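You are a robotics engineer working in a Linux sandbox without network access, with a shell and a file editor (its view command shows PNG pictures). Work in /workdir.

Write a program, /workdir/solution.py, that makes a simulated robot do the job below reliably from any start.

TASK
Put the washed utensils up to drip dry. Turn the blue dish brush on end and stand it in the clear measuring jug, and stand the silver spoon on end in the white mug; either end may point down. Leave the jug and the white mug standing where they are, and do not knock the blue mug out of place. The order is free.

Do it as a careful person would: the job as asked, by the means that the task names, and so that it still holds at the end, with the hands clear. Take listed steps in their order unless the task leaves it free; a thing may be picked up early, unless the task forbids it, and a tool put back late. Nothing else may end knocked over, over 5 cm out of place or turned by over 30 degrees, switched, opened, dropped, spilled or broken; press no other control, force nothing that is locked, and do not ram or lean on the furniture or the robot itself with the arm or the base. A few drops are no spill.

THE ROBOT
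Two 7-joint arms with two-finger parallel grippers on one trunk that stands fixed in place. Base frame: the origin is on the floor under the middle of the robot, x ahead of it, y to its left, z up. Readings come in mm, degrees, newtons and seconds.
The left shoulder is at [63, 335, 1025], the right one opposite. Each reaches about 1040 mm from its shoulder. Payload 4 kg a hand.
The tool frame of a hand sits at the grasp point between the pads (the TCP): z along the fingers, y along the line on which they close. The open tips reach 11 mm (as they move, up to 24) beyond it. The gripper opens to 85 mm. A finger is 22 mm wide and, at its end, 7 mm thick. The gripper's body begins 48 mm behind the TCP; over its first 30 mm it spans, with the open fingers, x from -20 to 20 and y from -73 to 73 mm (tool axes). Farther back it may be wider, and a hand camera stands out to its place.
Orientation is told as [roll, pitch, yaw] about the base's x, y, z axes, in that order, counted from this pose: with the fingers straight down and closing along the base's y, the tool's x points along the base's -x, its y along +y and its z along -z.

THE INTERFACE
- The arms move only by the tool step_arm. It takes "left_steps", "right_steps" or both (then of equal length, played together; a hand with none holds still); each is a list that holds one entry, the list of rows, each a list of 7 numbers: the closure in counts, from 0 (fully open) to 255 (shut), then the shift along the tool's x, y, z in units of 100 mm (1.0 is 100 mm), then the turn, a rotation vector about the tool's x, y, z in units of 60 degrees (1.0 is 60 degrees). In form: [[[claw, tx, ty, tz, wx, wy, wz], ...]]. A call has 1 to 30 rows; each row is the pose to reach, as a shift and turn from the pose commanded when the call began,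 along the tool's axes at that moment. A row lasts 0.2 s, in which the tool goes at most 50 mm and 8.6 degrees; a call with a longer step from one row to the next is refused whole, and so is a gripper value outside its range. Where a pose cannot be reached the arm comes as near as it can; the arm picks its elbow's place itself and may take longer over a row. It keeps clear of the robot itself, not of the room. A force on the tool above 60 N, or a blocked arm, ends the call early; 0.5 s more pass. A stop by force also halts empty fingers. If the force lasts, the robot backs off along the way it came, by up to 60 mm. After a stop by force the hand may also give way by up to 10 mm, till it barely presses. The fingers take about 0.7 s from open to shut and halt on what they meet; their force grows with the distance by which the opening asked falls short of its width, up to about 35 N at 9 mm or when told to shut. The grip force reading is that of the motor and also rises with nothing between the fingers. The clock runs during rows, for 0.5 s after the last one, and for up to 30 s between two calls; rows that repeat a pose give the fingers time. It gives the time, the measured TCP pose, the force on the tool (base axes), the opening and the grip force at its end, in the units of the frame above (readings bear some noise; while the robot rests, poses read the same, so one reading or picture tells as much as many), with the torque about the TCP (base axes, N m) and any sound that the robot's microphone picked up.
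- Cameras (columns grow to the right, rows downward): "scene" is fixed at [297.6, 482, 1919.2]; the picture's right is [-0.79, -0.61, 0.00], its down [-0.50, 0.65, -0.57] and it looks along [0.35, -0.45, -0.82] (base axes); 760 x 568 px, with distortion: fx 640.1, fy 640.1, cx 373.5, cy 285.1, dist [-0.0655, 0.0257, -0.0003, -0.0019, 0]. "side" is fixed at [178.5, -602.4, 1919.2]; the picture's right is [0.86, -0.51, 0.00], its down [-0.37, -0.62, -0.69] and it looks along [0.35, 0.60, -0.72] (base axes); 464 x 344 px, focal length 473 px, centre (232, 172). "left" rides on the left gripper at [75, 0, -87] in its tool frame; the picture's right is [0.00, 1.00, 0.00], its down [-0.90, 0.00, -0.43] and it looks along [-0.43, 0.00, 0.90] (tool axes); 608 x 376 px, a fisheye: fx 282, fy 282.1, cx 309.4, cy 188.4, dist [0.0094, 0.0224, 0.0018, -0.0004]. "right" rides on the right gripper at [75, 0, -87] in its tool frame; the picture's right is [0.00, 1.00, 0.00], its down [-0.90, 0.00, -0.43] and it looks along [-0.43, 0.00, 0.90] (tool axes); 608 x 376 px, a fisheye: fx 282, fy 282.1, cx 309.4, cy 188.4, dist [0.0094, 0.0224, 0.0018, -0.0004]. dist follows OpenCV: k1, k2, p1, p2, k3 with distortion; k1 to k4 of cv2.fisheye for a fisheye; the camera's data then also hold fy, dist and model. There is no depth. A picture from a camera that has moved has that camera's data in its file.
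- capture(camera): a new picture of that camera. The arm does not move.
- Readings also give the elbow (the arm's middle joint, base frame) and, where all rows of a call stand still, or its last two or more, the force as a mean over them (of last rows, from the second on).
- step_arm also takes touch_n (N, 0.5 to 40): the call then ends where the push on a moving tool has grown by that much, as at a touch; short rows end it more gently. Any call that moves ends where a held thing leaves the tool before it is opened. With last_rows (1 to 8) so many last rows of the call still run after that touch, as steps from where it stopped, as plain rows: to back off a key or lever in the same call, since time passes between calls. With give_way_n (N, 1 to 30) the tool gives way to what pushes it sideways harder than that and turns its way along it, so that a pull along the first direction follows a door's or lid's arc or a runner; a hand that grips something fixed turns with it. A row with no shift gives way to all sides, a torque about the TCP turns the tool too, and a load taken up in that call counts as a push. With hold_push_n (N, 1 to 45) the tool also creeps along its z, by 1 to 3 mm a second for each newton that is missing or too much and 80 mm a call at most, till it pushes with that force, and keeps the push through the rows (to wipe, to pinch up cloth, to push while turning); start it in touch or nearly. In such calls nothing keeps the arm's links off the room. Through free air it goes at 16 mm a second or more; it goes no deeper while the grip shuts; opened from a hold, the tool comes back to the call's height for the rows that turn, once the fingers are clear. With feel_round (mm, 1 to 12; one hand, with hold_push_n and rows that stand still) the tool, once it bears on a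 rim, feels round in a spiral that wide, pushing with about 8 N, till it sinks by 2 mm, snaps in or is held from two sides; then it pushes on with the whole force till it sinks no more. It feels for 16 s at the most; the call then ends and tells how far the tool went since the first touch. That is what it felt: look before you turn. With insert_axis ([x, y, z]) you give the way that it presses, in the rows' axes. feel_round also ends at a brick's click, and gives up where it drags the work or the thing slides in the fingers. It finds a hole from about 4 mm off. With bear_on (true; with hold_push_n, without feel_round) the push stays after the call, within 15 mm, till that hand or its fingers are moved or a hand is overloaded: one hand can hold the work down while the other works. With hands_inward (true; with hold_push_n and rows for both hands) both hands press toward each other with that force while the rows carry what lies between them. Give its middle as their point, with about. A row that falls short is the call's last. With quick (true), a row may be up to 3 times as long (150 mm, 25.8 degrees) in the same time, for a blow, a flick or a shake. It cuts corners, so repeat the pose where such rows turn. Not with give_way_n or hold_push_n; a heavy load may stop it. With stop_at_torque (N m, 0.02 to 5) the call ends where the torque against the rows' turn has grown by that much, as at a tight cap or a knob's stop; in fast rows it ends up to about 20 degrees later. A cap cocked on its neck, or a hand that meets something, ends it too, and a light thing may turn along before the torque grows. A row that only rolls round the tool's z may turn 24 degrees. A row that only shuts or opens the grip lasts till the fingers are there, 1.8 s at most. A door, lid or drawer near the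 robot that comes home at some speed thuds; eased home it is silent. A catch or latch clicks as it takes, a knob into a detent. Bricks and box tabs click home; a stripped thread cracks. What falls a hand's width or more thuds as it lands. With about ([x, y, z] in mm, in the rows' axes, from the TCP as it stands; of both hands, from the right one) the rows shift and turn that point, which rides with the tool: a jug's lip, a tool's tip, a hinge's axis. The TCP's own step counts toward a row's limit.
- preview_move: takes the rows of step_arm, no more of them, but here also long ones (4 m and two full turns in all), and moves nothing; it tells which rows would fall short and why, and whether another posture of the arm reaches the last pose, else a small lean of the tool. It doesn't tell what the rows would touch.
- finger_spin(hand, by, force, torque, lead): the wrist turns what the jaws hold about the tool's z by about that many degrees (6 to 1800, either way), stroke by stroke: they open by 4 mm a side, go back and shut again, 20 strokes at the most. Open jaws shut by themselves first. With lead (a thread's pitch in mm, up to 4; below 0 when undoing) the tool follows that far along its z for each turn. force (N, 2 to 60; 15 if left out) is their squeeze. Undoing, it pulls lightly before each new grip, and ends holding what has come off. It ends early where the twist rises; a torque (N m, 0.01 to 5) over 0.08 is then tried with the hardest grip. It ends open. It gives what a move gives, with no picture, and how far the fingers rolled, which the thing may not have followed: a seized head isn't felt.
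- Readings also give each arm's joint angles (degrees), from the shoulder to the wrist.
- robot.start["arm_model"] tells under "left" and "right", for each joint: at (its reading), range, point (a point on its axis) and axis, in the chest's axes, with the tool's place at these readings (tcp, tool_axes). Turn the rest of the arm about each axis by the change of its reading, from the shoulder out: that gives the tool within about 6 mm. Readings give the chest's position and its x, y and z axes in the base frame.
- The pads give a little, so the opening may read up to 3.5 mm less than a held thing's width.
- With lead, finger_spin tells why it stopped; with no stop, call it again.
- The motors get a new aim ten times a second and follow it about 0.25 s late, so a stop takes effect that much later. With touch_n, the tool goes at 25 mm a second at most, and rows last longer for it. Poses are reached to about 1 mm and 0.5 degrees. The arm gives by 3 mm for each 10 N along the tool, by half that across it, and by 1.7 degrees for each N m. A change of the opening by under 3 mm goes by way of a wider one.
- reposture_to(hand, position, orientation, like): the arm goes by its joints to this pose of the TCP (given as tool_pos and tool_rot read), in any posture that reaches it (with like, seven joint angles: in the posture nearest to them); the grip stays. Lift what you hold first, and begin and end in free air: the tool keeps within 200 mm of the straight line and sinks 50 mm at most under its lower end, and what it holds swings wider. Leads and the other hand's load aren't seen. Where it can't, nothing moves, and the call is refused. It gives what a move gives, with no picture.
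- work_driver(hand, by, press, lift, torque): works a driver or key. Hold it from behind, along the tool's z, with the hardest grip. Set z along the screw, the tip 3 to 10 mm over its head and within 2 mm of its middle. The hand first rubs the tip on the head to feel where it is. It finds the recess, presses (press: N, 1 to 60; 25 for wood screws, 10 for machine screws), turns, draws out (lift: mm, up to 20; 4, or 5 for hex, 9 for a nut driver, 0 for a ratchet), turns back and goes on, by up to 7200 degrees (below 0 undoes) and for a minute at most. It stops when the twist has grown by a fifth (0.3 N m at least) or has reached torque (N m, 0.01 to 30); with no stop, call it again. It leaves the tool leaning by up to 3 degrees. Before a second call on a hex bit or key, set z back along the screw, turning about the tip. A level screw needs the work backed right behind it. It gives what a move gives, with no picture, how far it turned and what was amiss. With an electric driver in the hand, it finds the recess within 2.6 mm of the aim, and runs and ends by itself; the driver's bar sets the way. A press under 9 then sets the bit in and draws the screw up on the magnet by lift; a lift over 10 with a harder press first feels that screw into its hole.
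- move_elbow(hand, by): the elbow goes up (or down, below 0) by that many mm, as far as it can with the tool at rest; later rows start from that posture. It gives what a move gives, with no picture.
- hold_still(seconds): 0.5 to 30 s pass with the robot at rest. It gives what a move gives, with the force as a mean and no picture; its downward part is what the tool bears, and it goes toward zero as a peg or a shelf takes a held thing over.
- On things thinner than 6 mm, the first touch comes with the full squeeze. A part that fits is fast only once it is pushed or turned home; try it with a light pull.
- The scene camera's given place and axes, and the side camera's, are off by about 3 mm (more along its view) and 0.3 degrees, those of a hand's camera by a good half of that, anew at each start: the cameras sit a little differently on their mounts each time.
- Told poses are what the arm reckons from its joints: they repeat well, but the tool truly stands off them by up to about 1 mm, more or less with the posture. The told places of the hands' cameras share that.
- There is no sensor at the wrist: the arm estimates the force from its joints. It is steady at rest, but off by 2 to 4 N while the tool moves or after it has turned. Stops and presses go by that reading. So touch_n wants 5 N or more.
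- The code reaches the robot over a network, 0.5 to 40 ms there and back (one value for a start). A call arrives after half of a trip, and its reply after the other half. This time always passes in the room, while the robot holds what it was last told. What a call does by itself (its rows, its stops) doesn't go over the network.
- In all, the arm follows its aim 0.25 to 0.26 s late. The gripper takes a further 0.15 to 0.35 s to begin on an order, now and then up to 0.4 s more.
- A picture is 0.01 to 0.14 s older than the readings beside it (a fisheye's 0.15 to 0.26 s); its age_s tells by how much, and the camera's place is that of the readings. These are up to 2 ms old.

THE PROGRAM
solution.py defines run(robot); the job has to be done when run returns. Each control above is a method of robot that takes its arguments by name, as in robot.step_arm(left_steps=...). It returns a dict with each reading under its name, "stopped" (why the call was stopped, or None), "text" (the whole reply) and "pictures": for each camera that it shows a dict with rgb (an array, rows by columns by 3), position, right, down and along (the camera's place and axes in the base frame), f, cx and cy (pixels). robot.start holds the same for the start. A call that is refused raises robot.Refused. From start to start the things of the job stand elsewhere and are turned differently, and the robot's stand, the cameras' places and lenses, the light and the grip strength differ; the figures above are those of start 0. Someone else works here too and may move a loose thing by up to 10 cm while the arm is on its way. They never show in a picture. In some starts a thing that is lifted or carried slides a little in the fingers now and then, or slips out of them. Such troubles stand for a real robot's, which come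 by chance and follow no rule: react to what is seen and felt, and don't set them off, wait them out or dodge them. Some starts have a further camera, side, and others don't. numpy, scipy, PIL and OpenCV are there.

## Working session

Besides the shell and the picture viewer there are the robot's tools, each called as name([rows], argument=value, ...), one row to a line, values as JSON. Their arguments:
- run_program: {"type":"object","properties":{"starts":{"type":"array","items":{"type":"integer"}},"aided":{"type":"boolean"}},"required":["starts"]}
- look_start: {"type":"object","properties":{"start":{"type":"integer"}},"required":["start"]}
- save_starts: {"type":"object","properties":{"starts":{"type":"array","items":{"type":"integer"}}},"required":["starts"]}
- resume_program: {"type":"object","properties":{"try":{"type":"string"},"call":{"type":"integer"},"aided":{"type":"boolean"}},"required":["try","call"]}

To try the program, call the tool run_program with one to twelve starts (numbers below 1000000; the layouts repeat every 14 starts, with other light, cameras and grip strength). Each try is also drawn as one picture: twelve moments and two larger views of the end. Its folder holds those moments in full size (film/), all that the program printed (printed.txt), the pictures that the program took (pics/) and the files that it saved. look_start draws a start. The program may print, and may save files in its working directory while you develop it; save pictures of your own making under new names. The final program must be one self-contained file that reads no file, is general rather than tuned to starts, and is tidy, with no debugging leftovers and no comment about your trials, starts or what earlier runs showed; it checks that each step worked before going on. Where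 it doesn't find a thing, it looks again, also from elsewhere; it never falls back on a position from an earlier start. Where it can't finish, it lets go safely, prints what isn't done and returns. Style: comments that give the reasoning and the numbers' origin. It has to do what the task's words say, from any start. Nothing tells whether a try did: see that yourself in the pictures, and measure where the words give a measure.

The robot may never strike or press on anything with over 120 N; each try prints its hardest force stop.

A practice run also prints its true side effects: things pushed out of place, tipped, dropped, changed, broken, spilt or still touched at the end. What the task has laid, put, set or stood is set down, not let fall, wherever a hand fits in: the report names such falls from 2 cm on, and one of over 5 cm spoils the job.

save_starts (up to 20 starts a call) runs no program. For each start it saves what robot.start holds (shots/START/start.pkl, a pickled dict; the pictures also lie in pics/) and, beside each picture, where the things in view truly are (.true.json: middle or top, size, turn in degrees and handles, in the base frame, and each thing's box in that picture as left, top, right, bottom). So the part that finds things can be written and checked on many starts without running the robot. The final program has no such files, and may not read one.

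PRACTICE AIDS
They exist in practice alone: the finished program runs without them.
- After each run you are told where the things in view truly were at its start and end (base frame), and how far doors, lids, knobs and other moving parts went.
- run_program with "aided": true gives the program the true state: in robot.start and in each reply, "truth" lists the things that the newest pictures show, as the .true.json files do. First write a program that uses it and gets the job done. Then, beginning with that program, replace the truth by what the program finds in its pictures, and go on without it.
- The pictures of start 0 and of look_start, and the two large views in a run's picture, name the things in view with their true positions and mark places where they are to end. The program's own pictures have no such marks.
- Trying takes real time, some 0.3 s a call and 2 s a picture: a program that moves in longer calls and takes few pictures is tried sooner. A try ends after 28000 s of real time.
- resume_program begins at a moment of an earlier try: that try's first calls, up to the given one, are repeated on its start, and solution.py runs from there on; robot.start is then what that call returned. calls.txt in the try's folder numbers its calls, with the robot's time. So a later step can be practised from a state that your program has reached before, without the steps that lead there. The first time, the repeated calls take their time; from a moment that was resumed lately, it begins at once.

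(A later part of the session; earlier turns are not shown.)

run_program(starts=[236,237,238,239,240,241,242,243,244,245,246,247])

```text
start 236: the program ran to its end; ended at 254 s after 132 calls; force stops 0; side effects: none; picture: runs/041_start236/film.png
truly, at the start (base frame, mm): dish brush middle [686.0, -133.0, 931.0], turned 112.0 degrees; measuring jug middle [891.0, -164.0, 982.0], turned -17.0 degrees; spoon middle [535.0, -92.0, 919.0], turned -108.0 degrees; mug middle [543.0, 110.0, 957.0], turned -60.0 degrees; mug middle [618.0, 315.0, 957.0], turned 150.0 degrees
truly, at the end (base frame, mm): dish brush middle [911.0, -176.0, 1034.0], turned 149.0 degrees; measuring jug middle [891.0, -164.0, 982.0], turned -17.0 degrees; spoon middle [557.0, 139.0, 993.0], turned -155.0 degrees; mug middle [543.0, 110.0, 957.0], turned -60.0 degrees; mug middle [618.0, 315.0, 957.0], turned 150.0 degrees
truly, parts that move: kettle lid turns from 0 (shut) to 82 (open) degrees: -0 at the start, -0 to -0 on the way, -0 at the end; kettle switch turns from 0 (shut) to 14 (open) degrees: 0 at the start, 0 to 0 on the way, 0 at the end; tap spout turns from 0 (shut) to 60 (open) degrees: 0 at the start, 0 to 0 on the way, 0 at the end; top sink unit drawer slides from 0 (shut) to 475 (open) mm: 0 at the start, 0 to 0 on the way, 0 at the end; tap lever turns from 0 (shut) to 40 (open) degrees: -0 at the start, -0 to -0 on the way, -0 at the end; second sink unit drawer slides from 0 (shut) to 475 (open) mm: 0 at the start, 0 to 0 on the way, 0 at the end
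Done: the dish brush stands in the measuring jug.
Done: the spoon stands in the white mug.

start 237: the program ran to its end; ended at 356 s after 178 calls; force stops 0; side effects: none; picture: runs/041_start237/film.png
truly, at the start (base frame, mm): dish brush middle [680.0, 22.0, 930.0], turned -90.0 degrees; measuring jug middle [932.0, -105.0, 982.0], turned -154.0 degrees; spoon middle [544.0, -34.0, 919.0], turned 69.0 degrees; mug middle [581.0, 186.0, 957.0], turned -175.0 degrees; mug middle [627.0, 393.0, 957.0], turned -70.0 degrees
truly, at the end (base frame, mm): dish brush middle [983.0, -79.0, 1032.0], turned -166.0 degrees; measuring jug middle [932.0, -105.0, 982.0], turned -154.0 degrees; spoon middle [626.0, 188.0, 993.0], turned -178.0 degrees; mug middle [581.0, 186.0, 957.0], turned -175.0 degrees; mug middle [627.0, 393.0, 957.0], turned -70.0 degrees
truly, parts that move: kettle lid turns from 0 (shut) to 82 (open) degrees: -0 at the start, -0 to -0 on the way, -0 at the end; kettle switch turns from 0 (shut) to 14 (open) degrees: 0 at the start, 0 to 0 on the way, 0 at the end; tap spout turns from 0 (shut) to 60 (open) degrees: 0 at the start, 0 to 0 on the way, 0 at the end; tap lever turns from 0 (shut) to 40 (open) degrees: -0 at the start, -0 to -0 on the way, -0 at the end; top sink unit drawer slides from 0 (shut) to 475 (open) mm: 0 at the start, 0 to 0 on the way, 0 at the end; second sink unit drawer slides from 0 (shut) to 475 (open) mm: 0 at the start, 0 to 0 on the way, 0 at the end
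Setback: the dish brush is no longer where it was
Done: the dish brush stands in the measuring jug.
Done: the spoon stands in the white mug.

start 238: the program ran to its end; ended at 307 s after 157 calls; force stops 0; side effects: none; picture: runs/041_start238/film.png
truly, at the start (base frame, mm): dish brush middle [774.0, -145.0, 930.0], turned -151.0 degrees; measuring jug middle [835.0, 17.0, 982.0], turned 180.0 degrees; spoon middle [516.0, -35.0, 919.0], turned -66.0 degrees; mug middle [590.0, 177.0, 957.0], turned -60.0 degrees; mug middle [614.0, 316.0, 957.0], turned -18.0 degrees
truly, at the end (base frame, mm): dish brush middle [895.0, 18.0, 1032.0], turned -178.0 degrees; measuring jug middle [835.0, 17.0, 982.0], turned 180.0 degrees; spoon middle [602.0, 210.0, 993.0], turned -146.0 degrees; mug middle [590.0, 177.0, 957.0], turned -60.0 degrees; mug middle [614.0, 316.0, 957.0], turned -18.0 degrees
truly, parts that move: kettle lid turns from 0 (shut) to 82 (open) degrees: -0 at the start, -0 to -0 on the way, -0 at the end; kettle switch turns from 0 (shut) to 14 (open) degrees: 0 at the start, 0 to 0 on the way, 0 at the end; tap spout turns from 0 (shut) to 60 (open) degrees: 0 at the start, 0 to 0 on the way, 0 at the end; top sink unit drawer slides from 0 (shut) to 475 (open) mm: 0 at the start, 0 to 0 on the way, 0 at the end; second sink unit drawer slides from 0 (shut) to 475 (open) mm: 0 at the start, 0 to 0 on the way, 0 at the end
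Done: the dish brush stands in the measuring jug.
Done: the spoon stands in the white mug.

start 239: the program ran to its end; ended at 250 s after 131 calls; force stops 0; side effects: none; picture: runs/041_start239/film.png
truly, at the start (base frame, mm): dish brush middle [639.0, -120.0, 930.0], turned -90.0 degrees; measuring jug middle [808.0, -64.0, 982.0], turned -28.0 degrees; spoon middle [544.0, -182.0, 919.0], turned 69.0 degrees; mug middle [523.0, 36.0, 957.0], turned -69.0 degrees; mug middle [595.0, 183.0, 957.0], turned 9.0 degrees
truly, at the end (base frame, mm): dish brush middle [832.0, -58.0, 1034.0], turned -174.0 degrees; measuring jug middle [808.0, -64.0, 982.0], turned -28.0 degrees; spoon middle [543.0, 46.0, 993.0], turned 163.0 degrees; mug middle [523.0, 36.0, 957.0], turned -69.0 degrees; mug middle [595.0, 183.0, 957.0], turned 9.0 degrees
truly, parts that move: kettle lid turns from 0 (shut) to 82 (open) degrees: -0 at the start, -0 to -0 on the way, -0 at the end; kettle switch turns from 0 (shut) to 14 (open) degrees: 0 at the start, 0 to 0 on the way, 0 at the end; top sink unit drawer slides from 0 (shut) to 475 (open) mm: 0 at the start, 0 to 0 on the way, 0 at the end; second sink unit drawer slides from 0 (shut) to 475 (open) mm: 0 at the start, 0 to 0 on the way, 0 at the end; tap spout turns from 0 (shut) to 60 (open) degrees: 0 at the start, 0 to 0 on the way, 0 at the end
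Done: the dish brush stands in the measuring jug.
Done: the spoon stands in the white mug.

start 240: the program ran to its end; ended at 350 s after 175 calls; force stops 0; side effects: none; picture: runs/041_start240/film.png
truly, at the start (base frame, mm): dish brush middle [648.0, 58.0, 930.0], turned -82.0 degrees; measuring jug middle [859.0, -160.0, 982.0], turned -104.0 degrees; spoon middle [538.0, -262.0, 919.0], turned 88.0 degrees; mug middle [522.0, 68.0, 957.0], turned 54.0 degrees; mug middle [533.0, 224.0, 957.0], turned -90.0 degrees
truly, at the end (base frame, mm): dish brush middle [877.0, -103.0, 1033.0], turned -105.0 degrees; measuring jug middle [860.0, -159.0, 982.0], turned -104.0 degrees; spoon middle [535.0, 42.0, 993.0], turned 151.0 degrees; mug middle [522.0, 68.0, 957.0], turned 54.0 degrees; mug middle [533.0, 224.0, 957.0], turned -90.0 degrees
truly, parts that move: kettle lid turns from 0 (shut) to 82 (open) degrees: -0 at the start, -0 to -0 on the way, -0 at the end; kettle switch turns from 0 (shut) to 14 (open) degrees: 0 at the start, 0 to 0 on the way, 0 at the end; tap spout turns from 0 (shut) to 60 (open) degrees: 0 at the start, 0 to 0 on the way, 0 at the end; top sink unit drawer slides from 0 (shut) to 475 (open) mm: 0 at the start, 0 to 0 on the way, 0 at the end; second sink unit drawer slides from 0 (shut) to 475 (open) mm: 0 at the start, 0 to 0 on the way, 0 at the end
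Setback: the dish brush is no longer where it was
Done: the dish brush stands in the measuring jug.
Done: the spoon stands in the white mug.

start 241: the program ran to its end; ended at 310 s after 156 calls; force stops 0; side effects: none; picture: runs/041_start241/film.png
truly, at the start (base frame, mm): dish brush middle [616.0, -120.0, 930.0], turned -90.0 degrees; measuring jug middle [946.0, -172.0, 982.0], turned -64.0 degrees; spoon middle [541.0, -235.0, 919.0], turned 88.0 degrees; mug middle [519.0, 133.0, 957.0], turned -102.0 degrees; mug middle [561.0, 300.0, 957.0], turned 10.0 degrees
truly, at the end (base frame, mm): dish brush middle [953.0, -171.0, 1029.0], turned 5.0 degrees; measuring jug middle [1000.0, -179.0, 982.0], turned -65.0 degrees; spoon middle [550.0, 153.0, 993.0], turned -179.0 degrees; mug middle [519.0, 133.0, 957.0], turned -102.0 degrees; mug middle [561.0, 300.0, 957.0], turned 10.0 degrees
truly, parts that move: kettle lid turns from 0 (shut) to 82 (open) degrees: -0 at the start, -0 to -0 on the way, -0 at the end; kettle switch turns from 0 (shut) to 14 (open) degrees: 0 at the start, 0 to 0 on the way, 0 at the end; tap spout turns from 0 (shut) to 60 (open) degrees: 0 at the start, 0 to 0 on the way, 0 at the end; top sink unit drawer slides from 0 (shut) to 475 (open) mm: 0 at the start, 0 to 0 on the way, 0 at the end; second sink unit drawer slides from 0 (shut) to 475 (open) mm: 0 at the start, 0 to 0 on the way, 0 at the end; tap lever turns from 0 (shut) to 40 (open) degrees: -0 at the start, -0 to -0 on the way, -0 at the end
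Setback: the dish brush slipped out of the fingers
Done: the dish brush stands in the measuring jug.
Done: the spoon stands in the white mug.

start 242: the program ran to its end; ended at 261 s after 135 calls; force stops 0; side effects: none; picture: runs/041_start242/film.png
truly, at the start (base frame, mm): dish brush middle [662.0, -77.0, 930.0], turned -93.0 degrees; measuring jug middle [859.0, -78.0, 982.0], turned 160.0 degrees; spoon middle [548.0, -177.0, 919.0], turned 98.0 degrees; mug middle [552.0, 60.0, 957.0], turned -60.0 degrees; mug middle [612.0, 283.0, 957.0], turned -107.0 degrees
truly, at the end (base frame, mm): dish brush middle [897.0, -115.0, 1035.0], turned 132.0 degrees; measuring jug middle [859.0, -79.0, 982.0], turned 161.0 degrees; spoon middle [566.0, 63.0, 992.0], turned 152.0 degrees; mug middle [552.0, 60.0, 957.0], turned -60.0 degrees; mug middle [612.0, 283.0, 957.0], turned -107.0 degrees
truly, parts that move: kettle lid turns from 0 (shut) to 82 (open) degrees: -0 at the start, -0 to -0 on the way, -0 at the end; kettle switch turns from 0 (shut) to 14 (open) degrees: 0 at the start, 0 to 0 on the way, 0 at the end; top sink unit drawer slides from 0 (shut) to 475 (open) mm: 0 at the start, 0 to 0 on the way, 0 at the end; second sink unit drawer slides from 0 (shut) to 475 (open) mm: 0 at the start, 0 to 0 on the way, 0 at the end; tap spout turns from 0 (shut) to 60 (open) degrees: 0 at the start, 0 to 0 on the way, 0 at the end
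Done: the dish brush stands in the measuring jug.
Done: the spoon stands in the white mug.

start 243: the program ran to its end; ended at 276 s after 146 calls; force stops 0; side effects: none; picture: runs/041_start243/film.png
truly, at the start (base frame, mm): dish brush middle [646.0, -9.0, 930.0], turned 91.0 degrees; measuring jug middle [805.0, -11.0, 982.0], turned 75.0 degrees; spoon middle [539.0, -107.0, 919.0], turned 77.0 degrees; mug middle [520.0, 81.0, 957.0], turned 160.0 degrees; mug middle [562.0, 345.0, 957.0], turned 4.0 degrees
truly, at the end (base frame, mm): dish brush middle [835.0, -9.0, 1034.0], turned -145.0 degrees; measuring jug middle [805.0, -11.0, 982.0], turned 75.0 degrees; spoon middle [563.0, 71.0, 993.0], turned 172.0 degrees; mug middle [520.0, 81.0, 957.0], turned 160.0 degrees; mug middle [562.0, 345.0, 957.0], turned 4.0 degrees
truly, parts that move: kettle lid turns from 0 (shut) to 82 (open) degrees: -0 at the start, -0 to -0 on the way, -0 at the end; kettle switch turns from 0 (shut) to 14 (open) degrees: 0 at the start, 0 to 0 on the way, 0 at the end; top sink unit drawer slides from 0 (shut) to 475 (open) mm: 0 at the start, 0 to 0 on the way, 0 at the end; second sink unit drawer slides from 0 (shut) to 475 (open) mm: 0 at the start, 0 to 0 on the way, 0 at the end; tap spout turns from 0 (shut) to 60 (open) degrees: 0 at the start, 0 to 0 on the way, 0 at the end
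Setback: the dish brush is no longer where it was
Done: the dish brush stands in the measuring jug.
Done: the spoon stands in the white mug.

start 244: the program ran to its end; ended at 266 s after 136 calls; force stops 0; side effects: none; picture: runs/041_start244/film.png
truly, at the start (base frame, mm): dish brush middle [680.0, -39.0, 930.0], turned -90.0 degrees; measuring jug middle [861.0, -175.0, 982.0], turned -106.0 degrees; spoon middle [528.0, -68.0, 919.0], turned 111.0 degrees; mug middle [546.0, 128.0, 957.0], turned 168.0 degrees; mug middle [581.0, 265.0, 957.0], turned -46.0 degrees
truly, at the end (base frame, mm): dish brush middle [900.0, -174.0, 1034.0], turned 154.0 degrees; measuring jug middle [861.0, -175.0, 982.0], turned -106.0 degrees; spoon middle [590.0, 123.0, 993.0], turned 172.0 degrees; mug middle [546.0, 128.0, 957.0], turned 168.0 degrees; mug middle [581.0, 265.0, 957.0], turned -46.0 degrees
truly, parts that move: kettle lid turns from 0 (shut) to 82 (open) degrees: -0 at the start, -0 to -0 on the way, -0 at the end; kettle switch turns from 0 (shut) to 14 (open) degrees: 0 at the start, 0 to 0 on the way, 0 at the end; tap spout turns from 0 (shut) to 60 (open) degrees: 0 at the start, 0 to 0 on the way, 0 at the end; top sink unit drawer slides from 0 (shut) to 475 (open) mm: 0 at the start, 0 to 0 on the way, 0 at the end; second sink unit drawer slides from 0 (shut) to 475 (open) mm: 0 at the start, 0 to 0 on the way, 0 at the end; third sink unit drawer slides from 0 (shut) to 475 (open) mm: 0 at the start, 0 to 0 on the way, 0 at the end
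Done: the dish brush stands in the measuring jug.
Done: the spoon stands in the white mug.

start 245: the program ran to its end; ended at 302 s after 159 calls; force stops 0; side effects: none; picture: runs/041_start245/film.png
truly, at the start (base frame, mm): dish brush middle [641.0, -120.0, 930.0], turned -90.0 degrees; measuring jug middle [983.0, -173.0, 982.0], turned -72.0 degrees; spoon middle [516.0, -198.0, 919.0], turned 85.0 degrees; mug middle [558.0, 133.0, 957.0], turned 27.0 degrees; mug middle [580.0, 257.0, 957.0], turned -9.0 degrees
truly, at the end (base frame, mm): dish brush middle [1019.0, -149.0, 1036.0], turned -163.0 degrees; measuring jug middle [984.0, -173.0, 982.0], turned -72.0 degrees; spoon middle [568.0, 121.0, 993.0], turned 166.0 degrees; mug middle [558.0, 133.0, 957.0], turned 27.0 degrees; mug middle [580.0, 257.0, 957.0], turned -9.0 degrees
truly, parts that move: kettle lid turns from 0 (shut) to 82 (open) degrees: -0 at the start, -0 to -0 on the way, -0 at the end; kettle switch turns from 0 (shut) to 14 (open) degrees: 0 at the start, 0 to 0 on the way, 0 at the end; tap spout turns from 0 (shut) to 60 (open) degrees: 0 at the start, 0 to 0 on the way, 0 at the end; top sink unit drawer slides from 0 (shut) to 475 (open) mm: 0 at the start, 0 to 0 on the way, 0 at the end; second sink unit drawer slides from 0 (shut) to 475 (open) mm: 0 at the start, 0 to 0 on the way, 0 at the end
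Setback: the spoon slipped out of the fingers
Done: the dish brush stands in the measuring jug.
Done: the spoon stands in the white mug.

start 246: the program ran to its end; ended at 332 s after 172 calls; force stops 0; side effects: none; picture: runs/041_start246/film.png
truly, at the start (base frame, mm): dish brush middle [754.0, -107.0, 930.0], turned -13.0 degrees; measuring jug middle [835.0, 29.0, 982.0], turned 180.0 degrees; spoon middle [534.0, -125.0, 919.0], turned -124.0 degrees; mug middle [517.0, 179.0, 957.0], turned -72.0 degrees; mug middle [567.0, 360.0, 957.0], turned 4.0 degrees
truly, at the end (base frame, mm): dish brush middle [874.0, 62.0, 1036.0], turned -121.0 degrees; measuring jug middle [835.0, 29.0, 982.0], turned 180.0 degrees; spoon middle [536.0, 208.0, 993.0], turned -164.0 degrees; mug middle [517.0, 179.0, 957.0], turned -72.0 degrees; mug middle [567.0, 360.0, 957.0], turned 4.0 degrees
truly, parts that move: kettle lid turns from 0 (shut) to 82 (open) degrees: -0 at the start, -0 to -0 on the way, -0 at the end; kettle switch turns from 0 (shut) to 14 (open) degrees: 0 at the start, 0 to 0 on the way, 0 at the end; top sink unit drawer slides from 0 (shut) to 475 (open) mm: 0 at the start, 0 to 0 on the way, 0 at the end; second sink unit drawer slides from 0 (shut) to 475 (open) mm: 0 at the start, 0 to 0 on the way, 0 at the end
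Setback: the spoon slipped out of the fingers
Done: the dish brush stands in the measuring jug.
Done: the spoon stands in the white mug.

start 247: the program ran to its end; ended at 454 s after 220 calls; force stops 0; side effects: none; picture: runs/041_start247/film.png
truly, at the start (base frame, mm): dish brush middle [567.0, 377.0, 930.0], turned 177.0 degrees; measuring jug middle [695.0, 723.0, 982.0], turned 171.0 degrees; spoon middle [635.0, 202.0, 919.0], turned 12.0 degrees; mug middle [456.0, 256.0, 957.0], turned 69.0 degrees; mug middle [308.0, 318.0, 957.0], turned 153.0 degrees; kettle lid middle [355.0, 591.0, 1125.0], turned to -0.0 degrees (shut 0.0, open 82.0); kettle switch middle [407.0, 493.0, 948.0], turned to 0.0 degrees (shut 0.0, open 14.0); kettle middle [383.0, 590.0, 1024.0], turned 0.0 degrees; kettle base middle [352.0, 590.0, 921.0], turned 0.0 degrees
truly, at the end (base frame, mm): dish brush middle [678.0, 726.0, 1023.0], turned -32.0 degrees; measuring jug middle [695.0, 723.0, 982.0], turned 171.0 degrees; spoon middle [447.0, 266.0, 992.0], turned -82.0 degrees; mug middle [456.0, 256.0, 957.0], turned 69.0 degrees; mug middle [308.0, 318.0, 957.0], turned 153.0 degrees; kettle lid middle [355.0, 591.0, 1125.0], turned to -0.0 degrees (shut 0.0, open 82.0); kettle middle [383.0, 590.0, 1024.0], turned 0.0 degrees; kettle switch middle [407.0, 493.0, 948.0], turned to 0.0 degrees (shut 0.0, open 14.0); kettle base middle [352.0, 590.0, 921.0], turned 0.0 degrees
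truly, parts that move: kettle lid turns from 0 (shut) to 82 (open) degrees: -0 at the start, -0 to -0 on the way, -0 at the end; kettle switch turns from 0 (shut) to 14 (open) degrees: 0 at the start, 0 to 0 on the way, 0 at the end; tap spout turns from 0 (shut) to 60 (open) degrees: 0 at the start, 0 to 0 on the way, 0 at the end; top sink unit drawer slides from 0 (shut) to 475 (open) mm: 0 at the start, 0 to 0 on the way, 0 at the end; second sink unit drawer slides from 0 (shut) to 475 (open) mm: 0 at the start, 0 to 0 on the way, 0 at the end; tap lever turns from 0 (shut) to 40 (open) degrees: -0 at the start, -0 to -0 on the way, -0 at the end
Setback: the dish brush is no longer where it was
Setback: there is no clear way on with the dish brush
Setback: there is no clear way on with the dish brush
Done: the dish brush stands in the measuring jug.
Done: the spoon stands in the white mug.
```

```bash
cd /workdir && cmp solution.py sol_041.py && echo same && ls runs | tail -15 && wc -l solution.py && cat runs/041_start247/printed.txt | head -60
```

```text
same
039_start234
039_start235
040_start233
041_start236
041_start237
041_start238
041_start239
041_start240
041_start241
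041_start242
041_start243
041_start244
041_start245
041_start246
041_start247
1858 solution.py
Setback: the dish brush is no longer where it was
Setback: there is no clear way on with the dish brush
Setback: there is no clear way on with the dish brush
Done: the dish brush stands in the measuring jug.
Done: the spoon stands in the white mug.
```

View /workdir/runs/041_start247/film.png

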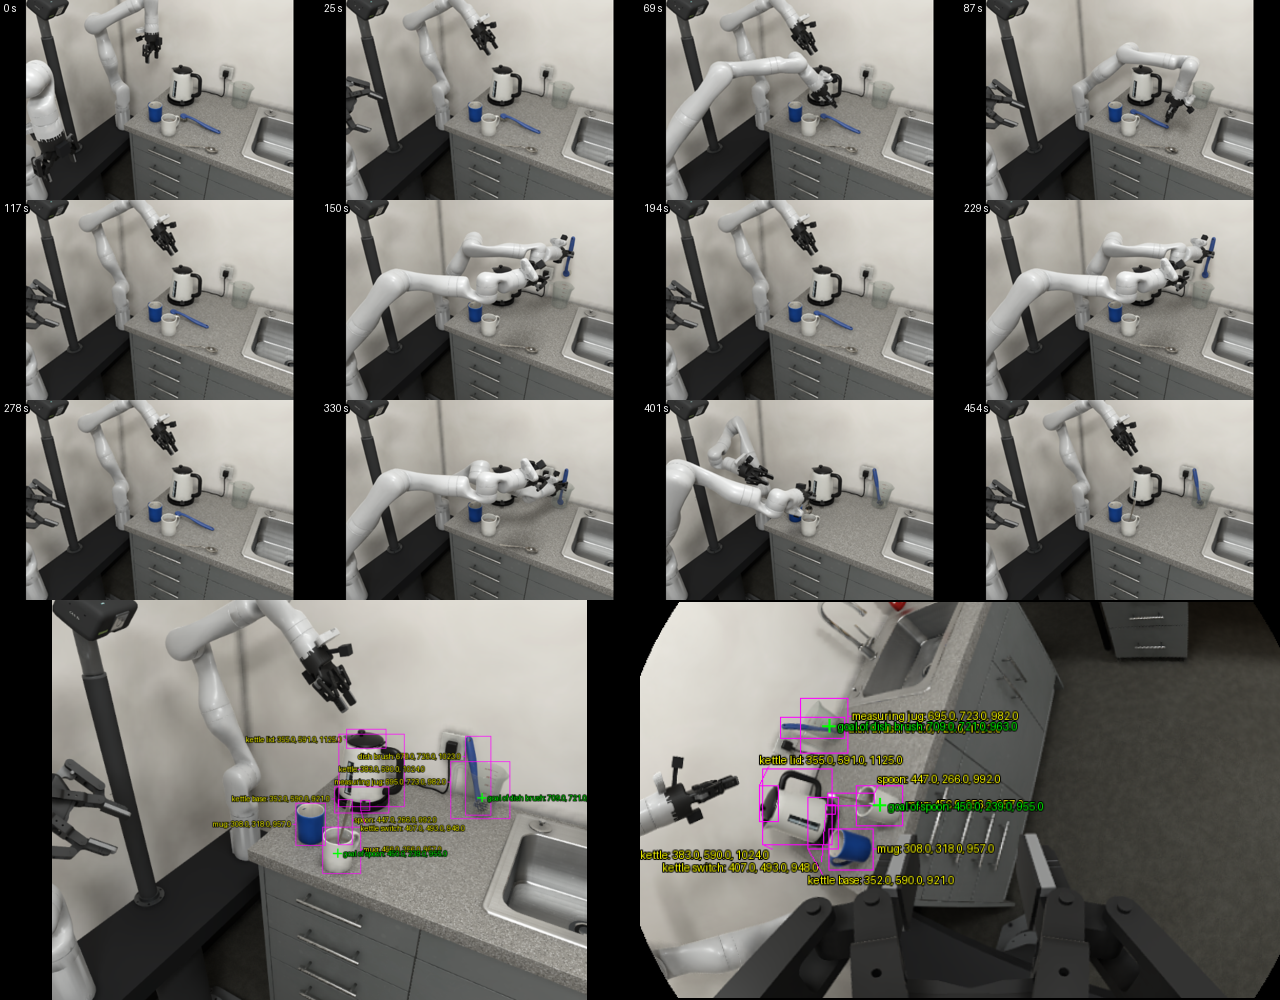

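```bash
cd /workdir && cat src/90_job.py
```

```text
# ---------------------------------------------------------------- looking round

SURVEY_RANGE = 470.0    # from here a hand's camera takes in the whole counter
CLOSE_RANGE = 290.0     # and from here a pixel is a millimetre
SWINGS = (0.0, 0.8, -0.8, 0.4, -0.4)    # the sides from which a place is looked at, one after another
STANDING_SCORE = 0.38   # an empty mug's own edges can add up to a quarter; a handle in it gives over a half


def go(stopped):
    if stopped:
        raise Setback(stopped)


def enough(thing, further_looks):
    """The score that proves a thing; what shows from several sides needn't show as well."""
    return thing.least_score * (1 - 0.08 * further_looks)


class Lookout:
    """Moves the hands' cameras about and keeps the room up to date."""

    def __init__(self, link, room):
        self.link, self.room = link, room
        scene = link.latest["pictures"]["scene"]
        eye, along = np.array(scene["position"]), np.array(scene["along"])
        # The scene camera is aimed between the robot and the work, which lies at an easy reach of 600 mm or more.
        self.middle = np.maximum(eye + along * (room.top - eye[2]) / along[2], [600, -np.inf, 0])
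        # Until the counter is mapped, the hands keep to where they are and to half its depth round that place.
        room.set_fence(np.concatenate([self.middle + 300 * RING, *(arm.pose[0] + 130 * RING for arm in link.arms)]))
        self.lying = {}     # utensil: the pose in which it was last seen
        self.close_view = None      # the last look from close by at a lying utensil

    def travel(self, arm, goal, gap=ROUTE_GAP, pace=1.0):
        """Take an empty hand to a posture; tells whether it got there."""
        route = plan_route(self.room, arm, arm.joints, goal, gap=gap)
        stopped = arm.follow(route.places, route.rots, pace) if route else FELL_SHORT
        if stopped != FELL_SHORT:
            go(stopped)
        return not stopped

    def park(self, *arms):
        """High before its own shoulder, a hand is out of the way and still sees the counter."""
        for arm in arms:
            eye = arm.shoulder + [330, 50 * np.sign(arm.shoulder[1]), 400]
            places, rots = camera_poses(eye[None], eye + (self.middle - eye) * [0.45, 0.45, 1], [1, 0, 0.5])
            if norm(arm.pose[0] - places[0]) < 30:
                continue
            goal = arm.solve(places, rots)[0][0]
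            # A setback may leave it in a tight place; going slowly, it cuts no corners on the way out.
            parked = self.travel(arm, goal) or self.travel(arm, goal, WORK_GAP / 2, 0.3)
            # The controller's own way is blind to the room and may sink by 50 mm, so it is only taken high up.
            if not parked and arm.pose[0][2] - TIP_REACH - 50 > self.room.top + UNSEEN_HEIGHT:
                arm.reposture(goal)

    def aim(self, target, distance, swing, only=None, tilt=0.35):
        """Bring a hand's camera to bear on a point: the better placed one, or only this one. Gives its arm, or None."""
        choices = [choice for arm in ([only] if only else self.link.arms)
                   for choice in plan_view(self.room, arm, target, distance, swing, tilt, alone=not only)]
        for _, arm, posture in sorted(choices, key=lambda choice: choice[0]):
            if not only:
                self.park(self.link.other(arm))
            if self.travel(arm, posture):
                return arm
        return None

    def views(self, *arms, fixed=True):
        # The arm lags by 0.25 s and a picture may be as old again.
        self.link.call("hold_still", seconds=0.5)
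        cameras = [arm.name for arm in arms if arm] + (self.link.fixed_cameras if fixed else [])
        return [View(self.link, name, self.link.robot.capture(camera=name)["pictures"][name]) for name in cameras]

    def survey(self):
        """Measure the counter and find all that is on it, looking from more sides while something is missing."""
        room, arms = self.room, self.link.arms
        self.park(*arms)
        views = self.views(*arms, fixed=False)
        counter, missing = map_counter(views, self.middle), ["counter"]
        for count, swings in enumerate(((-0.8, 0.8), (0.0,), (-1.4, 1.4))):
            for arm in arms:
                for swing in swings:
                    if self.aim(counter.middle if counter else self.middle, SURVEY_RANGE, swing, arm):
                        views += self.views(arm, fixed=False)
                self.park(arm)
            counter = map_counter(views, counter.middle if counter else self.middle)
            if counter is None:
                continue
            self.middle, room.top = counter.middle, counter.middle[2]
            # A vessel hides the counter round it, so it may stand well outside the part that was mapped.
            places = counter.places(7, -160)
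            found = [vessel for vessel in VESSELS if self.sight_vessel(vessel, views, places, enough(vessel, count))]
            missing = [vessel.name for vessel in (JUG, WHITE_MUG, BLUE_MUG) if vessel not in found]
            if not missing:
                break
        else:
            raise Setback(f"the {' and the '.join(missing)} could not be found")
        room.set_counter(counter)
        for utensil in (BRUSH, SPOON):
            if utensil not in room.standing:
                self.lying.pop(utensil, None)
                if self.sight_lying(utensil, views) > utensil.least_score:
                    room.set_counter(room.counter.under(np.array(room.posts[utensil])))
        # From here on the hands go between things, and must be no wider than their balls allow for.
        for arm in arms:
            arm.set_opening(GRIP_OPENING)

    def sight_vessel(self, vessel, views, places, least):
        """Seek a vessel at these places, and take it into the room if it scores this much."""
        for other, place in self.room.vessels.items():
            if other is not vessel:
                places = places[norm(places - place[:2]) > other.foot_radius + vessel.foot_radius - 15]
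        axis, score = find_vessel(vessel, views, self.room.top, places)
        if score < least:
            return False
        angle, lead = find_handle(vessel, views, self.room.top, axis)
        known = self.room.vessels.get(vessel)
        if known is not None and (lead < 0.14 or norm(axis - known[:2]) < 15):
            angle = known[2]
        self.room.set_vessel(vessel, np.append(axis, angle))
        return True

    def near(self, vessel, least=0.0, most=115.0):
        """Places round where a vessel was last seen; someone may have moved it by up to 100 mm."""
        steps = grid(*[np.arange(-most, most + 1, 5)] * 2)
        return self.room.vessels[vessel][:2] + steps[(norm(steps) >= least) & (norm(steps) <= most)]

    def vessels_moved(self, views):
        """Follow any vessel that shows clearly better elsewhere than where it was."""
        moved = False
        for vessel in (JUG, WHITE_MUG, BLUE_MUG):
            staying = find_vessel(vessel, views, self.room.top, self.near(vessel, most=10))[1]
            to_beat = max(vessel.least_score, staying + 0.15)
            moved |= self.sight_vessel(vessel, views, self.near(vessel, least=15), to_beat)
        return moved

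    def check_vessels(self, arm):
        """A last look before this hand goes down between them; gives the views."""
        views = self.views(arm)
        if self.vessels_moved(views):
            raise Setback("a vessel has been moved")
        return views

    def locate_vessel(self, vessel):
        """A steep look places it best; each further one is more level, which shows the clear jug's wall better."""
        middle, views = self.room.rim(vessel) - vessel.height / 2 * UP, []
        for count, swing in enumerate(SWINGS):
            arm = self.aim(middle, CLOSE_RANGE, swing, tilt=0.35 + 0.12 * count)
            views += self.views(arm, fixed=not arm)
            if self.sight_vessel(vessel, views, self.near(vessel), enough(vessel, count)):
                return
        raise Setback(f"the {vessel.name} is not to be seen")

    def telling(self, utensil, views):
        """The views, or parts of them, that tell of a utensil.

        The fixed cameras may be off by more than a spoon's handle is wide, and the glaze of mugs and kettle has
        glints and edges much like a spoon's.
        """
        if utensil.look == "blue":
            return views
        solids = [solid for vessel, place in self.room.vessels.items() if vessel.look != "clear"
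                  for solid in vessel_solids(vessel, self.room.top, place)]
        by_hand = [view for view in views if view.camera not in self.link.fixed_cameras]
        return [view.without(solids) for view in by_hand or views]

    def sight_lying(self, utensil, views, within=np.inf):
        """Take the best place for a lying utensil, within this distance of its last, into the room; gives its score."""
        views, expected = self.telling(utensil, views), self.lying.get(utensil)
        self.lying[utensil], score = find_lying(utensil, views, self.room, expected, within)
        self.room.set_lying(utensil, self.lying[utensil])
        return score

    def locate(self, utensil):
        """Look closely where a utensil last lay, then at each best hint in turn. Gives the score, or 0."""
        earlier = []
        for count, swing in enumerate(SWINGS):
            target = at_height(self.lying[utensil], self.room.top)
            self.aim(target, CLOSE_RANGE, swing)
            views = self.views(*self.link.arms)
            self.vessels_moved(views)
            score = self.sight_lying(utensil, views + earlier)
            self.close_view = min(views, key=lambda view: norm(view.eye - target))
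            if score > enough(utensil, count) and norm(self.lying[utensil][:2] - target[:2]) < 130:
                return score
            earlier = [self.close_view] + earlier[:1]
        return 0.0

    def left_at(self, utensil, place):
        self.lying[utensil] = np.append(place[:2], self.lying[utensil][2:])

    def stands(self, utensil):
        """Whether it is seen standing in its vessel, from two sides or, if those don't show it, from up to four."""
        vessel, views = utensil.vessel, []
        for count, swing in enumerate(SWINGS[1:]):
            views += self.views(self.aim(self.room.rim(vessel), CLOSE_RANGE, swing), fixed=not views)
            if count:
                self.vessels_moved(views)
                score = standing_score(utensil, self.telling(utensil, views), self.room.top, self.room.vessels[vessel])
                if score > STANDING_SCORE:
                    self.room.set_standing(utensil)
                    return True
        return False


# ---------------------------------------------------------------- handling

class Errand:
    """Taking a utensil once, to stand it or to lay it where it can be taken better."""

    def __init__(self, lookout, utensil, failed):
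        self.lookout, self.link, self.room = lookout, lookout.link, lookout.room
        self.utensil, self.failed = utensil, failed
        self.way = self.arm = self.hold = None
        self.trail = []         # the tool's poses since it took hold

    def run(self):
        """Tells whether the utensil was stood, rather than laid elsewhere."""
        try:
            if not self.approach():
                self.drag()
                return False
            self.take()
            self.carry()
            if self.way.spot is None:
                self.stand()
            else:
                self.lay()
        except (Setback, self.link.robot.Refused):
            if self.way:
                self.failed.append((self.arm, self.way.grip[0]))
            if self.hold:
                self.let_go()
            raise
        return self.way.spot is None

    def approach(self):
        """Poise a hand over the utensil, by a way that has been worked out to its end; tells whether there is one."""
        room, utensil, lying = self.room, self.utensil, self.lookout.lying[self.utensil]
        for way in islice(plan_ways(room, utensil, lying, self.failed), 30):
            self.lookout.park(self.link.other(way.arm))
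            route = plan_route(room, way.arm, way.arm.joints, way.poised)
            if route is None:
                continue
            _, lifted, cost = reach_costs(room, way.arm, utensil, lying, way.grip, route.end)
            hold = grip_poses(utensil, lying, room.top, way.grip)[2]
            if np.isfinite(cost[0]) and plan_carry(room, way.arm, utensil, hold, lifted[0], way.spot, way.grip):
                self.way, self.arm = way, way.arm
                go(way.arm.follow(route.places, route.rots))
                return True
        return False

    def drag(self):
        """Slide it out into the open. The next look tells how far it came along."""
        lookout, utensil = self.lookout, self.utensil
        for _, arm, poised, drag in plan_drags(self.room, utensil, lookout.lying[utensil]):
            lookout.park(self.link.other(arm))
            if lookout.travel(arm, poised):
                break
        else:
            raise Setback(f"neither arm has a clear way to the {utensil.name}")
        lookout.check_vessels(arm)
        arm.set_opening(0)
        if arm.feel_down(POISE + 12):
            # A push of 8 N is twice the error of the force's estimate, and gives the rubber its grip.
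            arm.shift(0 * drag, hold_push_n=8)
            arm.shift(drag, 0.15, hold_push_n=8)
        arm.shift(POISE * UP)
        arm.set_opening(GRIP_OPENING)

    def take(self):
        lookout, room, utensil, arm = self.lookout, self.room, self.utensil, self.arm
        views, expected = lookout.check_vessels(arm), lookout.lying[utensil]
        score = lookout.sight_lying(utensil, views, within=120)
        if score < 0.7 * utensil.least_score or lying_apart(lookout.lying[utensil], expected) > 30:
            raise Setback(f"the {utensil.name} is no longer where it was")
        if utensil.look == "blue":
            # The fixed cameras may be off by all that the fingers have to spare, so the hands have the last word.
            lookout.sight_lying(utensil, [views[0], lookout.close_view], within=30)
        if np.isinf(reach_costs(room, arm, utensil, lookout.lying[utensil], self.way.grip, arm.joints)[2][0]):
            raise Setback(f"seen from close by, the {utensil.name} can't be taken this way")
        places, rots, self.hold = grip_poses(utensil, lookout.lying[utensil], room.top, self.way.grip)
        go(arm.follow(places + POISE * UP, rots, 0.4))
        # Pictures give the counter's height to about 10 mm, the fingertips to 1. Half open they are 2 mm shorter.
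        height, drop = places[0, 2] - room.top, fingertip_drop(self.way.grip[1], TIP_REACH - 2)
        top = arm.pose[0][2] - drop if arm.feel_down(POISE + height - drop + 20) else room.top
        if top > room.top + 12:
            raise Setback(f"a finger came down on something beside the {utensil.name}")
        go(arm.shift((top + height - arm.pose[0][2]) * UP))
        arm.set_opening(0)
        # The width tells whether it is the place on the handle that was meant, unless the utensil has rolled over.
        leeway = 3 if len(self.failed) < 2 and lookout.lying[utensil][3] == 0 else 11
        if not arm.holding or abs(arm.opening - utensil.width(self.way.grip[0], self.hold.axes[0, 1])) > leeway:
            raise Setback(f"the fingers closed to {arm.opening:.0f} mm, which is not the {utensil.name}'s handle")
        if room.counter.inland(places[0], surely=True) > 20:
            room.top = top
        self.trail = [arm.pose]
        del room.posts[utensil]
        self.move([arm.pose[0] + LIFT * UP], [arm.pose[1]], 0.3)

    def move(self, places, rots, pace):
        self.trail += zip(places, rots)
        stopped = self.arm.follow(places, rots, pace)
        self.check_grip()
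        go(stopped)

    def check_grip(self):
        if not self.arm.holding:
            raise Slip(f"the {self.utensil.name} slipped out of the fingers")

    def carry(self):
        self.lookout.park(self.link.other(self.arm))
        route = plan_carry(self.room, self.arm, self.utensil, self.hold, self.arm.joints, self.way.spot, self.way.grip)
        if route is None:
            raise Setback(f"there is no clear way on with the {self.utensil.name}")
        self.move(route.places, route.rots, 0.7)

    def lay(self):
        self.arm.feel_down(LIFT)
        self.lookout.lying[self.utensil] = self.way.spot
        self.trail = []
        self.let_go()

    def measure_hold(self, hands_first):
        """See how the utensil really lies in the fingers."""
        lookout, utensil, arm, hold = self.lookout, self.utensil, self.arm, self.hold
        other, target = self.link.other(arm), self.room.rim(utensil.vessel) + 2 * HOVER * UP
        place, rot = arm.pose
        # It turns most easily about the line on which the fingers close. The hand's own camera can't tell that,
        # so the other one looks along this line.
        swing = np.arctan(np.tan(bearing(rot[:, 1]) - bearing(target - other.shoulder)))
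        aimed = lookout.aim(target, CLOSE_RANGE, swing, only=other, tilt=1.0)
        views = lookout.views(arm, other)
        self.check_grip()
        lookout.vessels_moved(views)
        # The fixed cameras may be off by more than a spoon's handle is wide.
        for chosen in (views[:2], views) if aimed and hands_first else (views,):
            origin, axes, score = find_held(utensil, chosen, place + rot @ hold.origin[0], rot @ hold.axes[0],
                                            hold.grip[0], arm.opening * rot[:, 1])
            if score > utensil.least_score:
                self.hold = Hold((origin - place)[None] @ rot, rot.T @ axes[None], hold.grip)
                return

    def line_up(self):
        """Bring the lower end over the vessel's middle; tells whether the move was too small to need a further look."""
        room, utensil, arm, hold = self.room, self.utensil, self.arm, self.hold
        place, rot = arm.pose
        places, rots = hover_poses(room, utensil, hold, np.full(len(SLANTS), bearing(rot[:, 2])), SLANTS)
        (postures,), miss = arm.track(arm.joints, places[None], rots[None])
        costs = stand_cost(room, arm, utensil, hold, postures) + norm(places - place) / 30
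        costs[(norm(places - place) > 50) | (miss > REACH_MISS)] = np.inf
        best = cheapest(costs, 1)
        if not len(best):
            self.carry()
            return False
        if np.isinf(stand_cost(room, arm, utensil, hold, postures[best], alone=False)[0]):
            self.lookout.park(self.link.other(arm))
        self.move(places[best], rots[best], 0.3)
        return True

    def lower(self):
        """Go down into the vessel; tells whether the utensil came to rest on its bottom. If not, it rises again."""
        arm, vessel = self.arm, self.utensil.vessel
        hovering, depth = arm.pose[0], HOVER + vessel.height - vessel.floor
        # The lower end's place is known to 5 mm or so, and it may still slide by 15.
        touched = arm.feel_down(depth + 20)
        self.check_grip()
        if touched and hovering[2] - arm.pose[0][2] > depth - 25:
            if not self.lookout.vessels_moved(self.lookout.views(self.link.other(arm))):
                return True
        go(arm.shift(hovering - arm.pose[0], 0.3))
        return False

    def stand(self):
        utensil, arm = self.utensil, self.arm
        # Each other go weighs the cameras differently, so that a misreading isn't simply repeated.
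        for hands_first in (True, False, True, False):
            self.measure_hold(hands_first)
            if self.line_up() and self.lower():
                break
        else:
            raise Setback(f"the {utensil.name} would not go into the {utensil.vessel.name}")
        self.lookout.park(self.link.other(arm))
        # Leant nearly against the rim, it has no way left to fall when the fingers open.
        place, rot = arm.pose
        places, rots = lean_path(utensil, self.hold, place[None] + 2 * UP, rot[None])
        self.trail = []
        arm.follow(places[:, 0], rots[:, 0], 0.4)
        arm.set_opening(GRIP_OPENING)
        self.room.set_standing(utensil)
        self.lookout.left_at(utensil, place)
        go(arm.follow(*back_off_path(*arm.pose), 0.4))

    def let_go(self):
        """Take what is still held back the way it came and set it down; then open and rise."""
        lookout, arm = self.lookout, self.arm
        if self.trail and arm.holding:
            lookout.park(self.link.other(arm))
            places, rots = (np.array(part) for part in zip(*self.trail))
            back = slice(max(1, norm(places - arm.pose[0]).argmin()), 0, -1)
            arm.follow(places[back], rots[back], 0.6)
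            arm.feel_down(arm.pose[0][2] - places[0, 2])
        if self.trail:
            lookout.left_at(self.utensil, arm.pose[0])
        self.room.posts.pop(self.utensil, None)
        arm.set_opening(GRIP_OPENING)
        arm.shift(POISE * UP)


# ---------------------------------------------------------------- the job

MOST_GOES = 24
PATIENCE = 4            # goes in a row: one to drag it out, one to lay it better, one to stand it, one to spare


def put_up(lookout, utensil, failed):
    """One go at a utensil; tells whether it then stands in its vessel."""
    lookout.locate_vessel(utensil.vessel)
    # One that left the hand over its vessel may be in it already.
    left_over_it = norm(lookout.lying[utensil][:2] - lookout.room.rim(utensil.vessel)[:2]) < 80
    if left_over_it and lookout.stands(utensil):
        return True
    if lookout.locate(utensil) and not Errand(lookout, utensil, failed).run():
        return False
    if lookout.stands(utensil):
        return True
    raise Setback(f"the {utensil.name} is seen neither on the counter nor in the {utensil.vessel.name}")


def run(robot):
    link = Link(robot)
    lookout = Lookout(link, Room(link))
    # The brush goes first: the jug is reached over the mugs, where a standing spoon would be in the way.
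    waiting, failed, surveyed, in_vain = [BRUSH, SPOON], {BRUSH: [], SPOON: []}, False, 0
    for _ in range(MOST_GOES):
        utensil, other = waiting[0], SPOON if waiting[0] is BRUSH else BRUSH
        in_vain += 1
        try:
            if not surveyed:
                lookout.survey()
                surveyed = True
            if put_up(lookout, utensil, failed[utensil]):
                # Work on this one might have upset the other.
                waiting, in_vain = [other] if other in waiting or not lookout.stands(other) else [], 0
        except (Setback, robot.Refused) as setback:
            print(f"Setback: {setback}")
            in_vain = 0 if isinstance(setback, Slip) else in_vain
        if not waiting:
            break
        if in_vain == PATIENCE:
            # Something may have been misread, or lie in the way: all is sought afresh, and the other gets a turn.
            waiting, surveyed, in_vain = waiting[::-1], False, 0
    try:
        lookout.park(*link.arms)
    except (Setback, robot.Refused) as setback:
        print(f"The arms could not be parked: {setback}")
    for utensil in (BRUSH, SPOON):
        if utensil in waiting:
            print(f"Not done: the {utensil.name} is not seen standing in the {utensil.vessel.name}.")
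        else:
            print(f"Done: the {utensil.name} stands in the {utensil.vessel.name}.")
```

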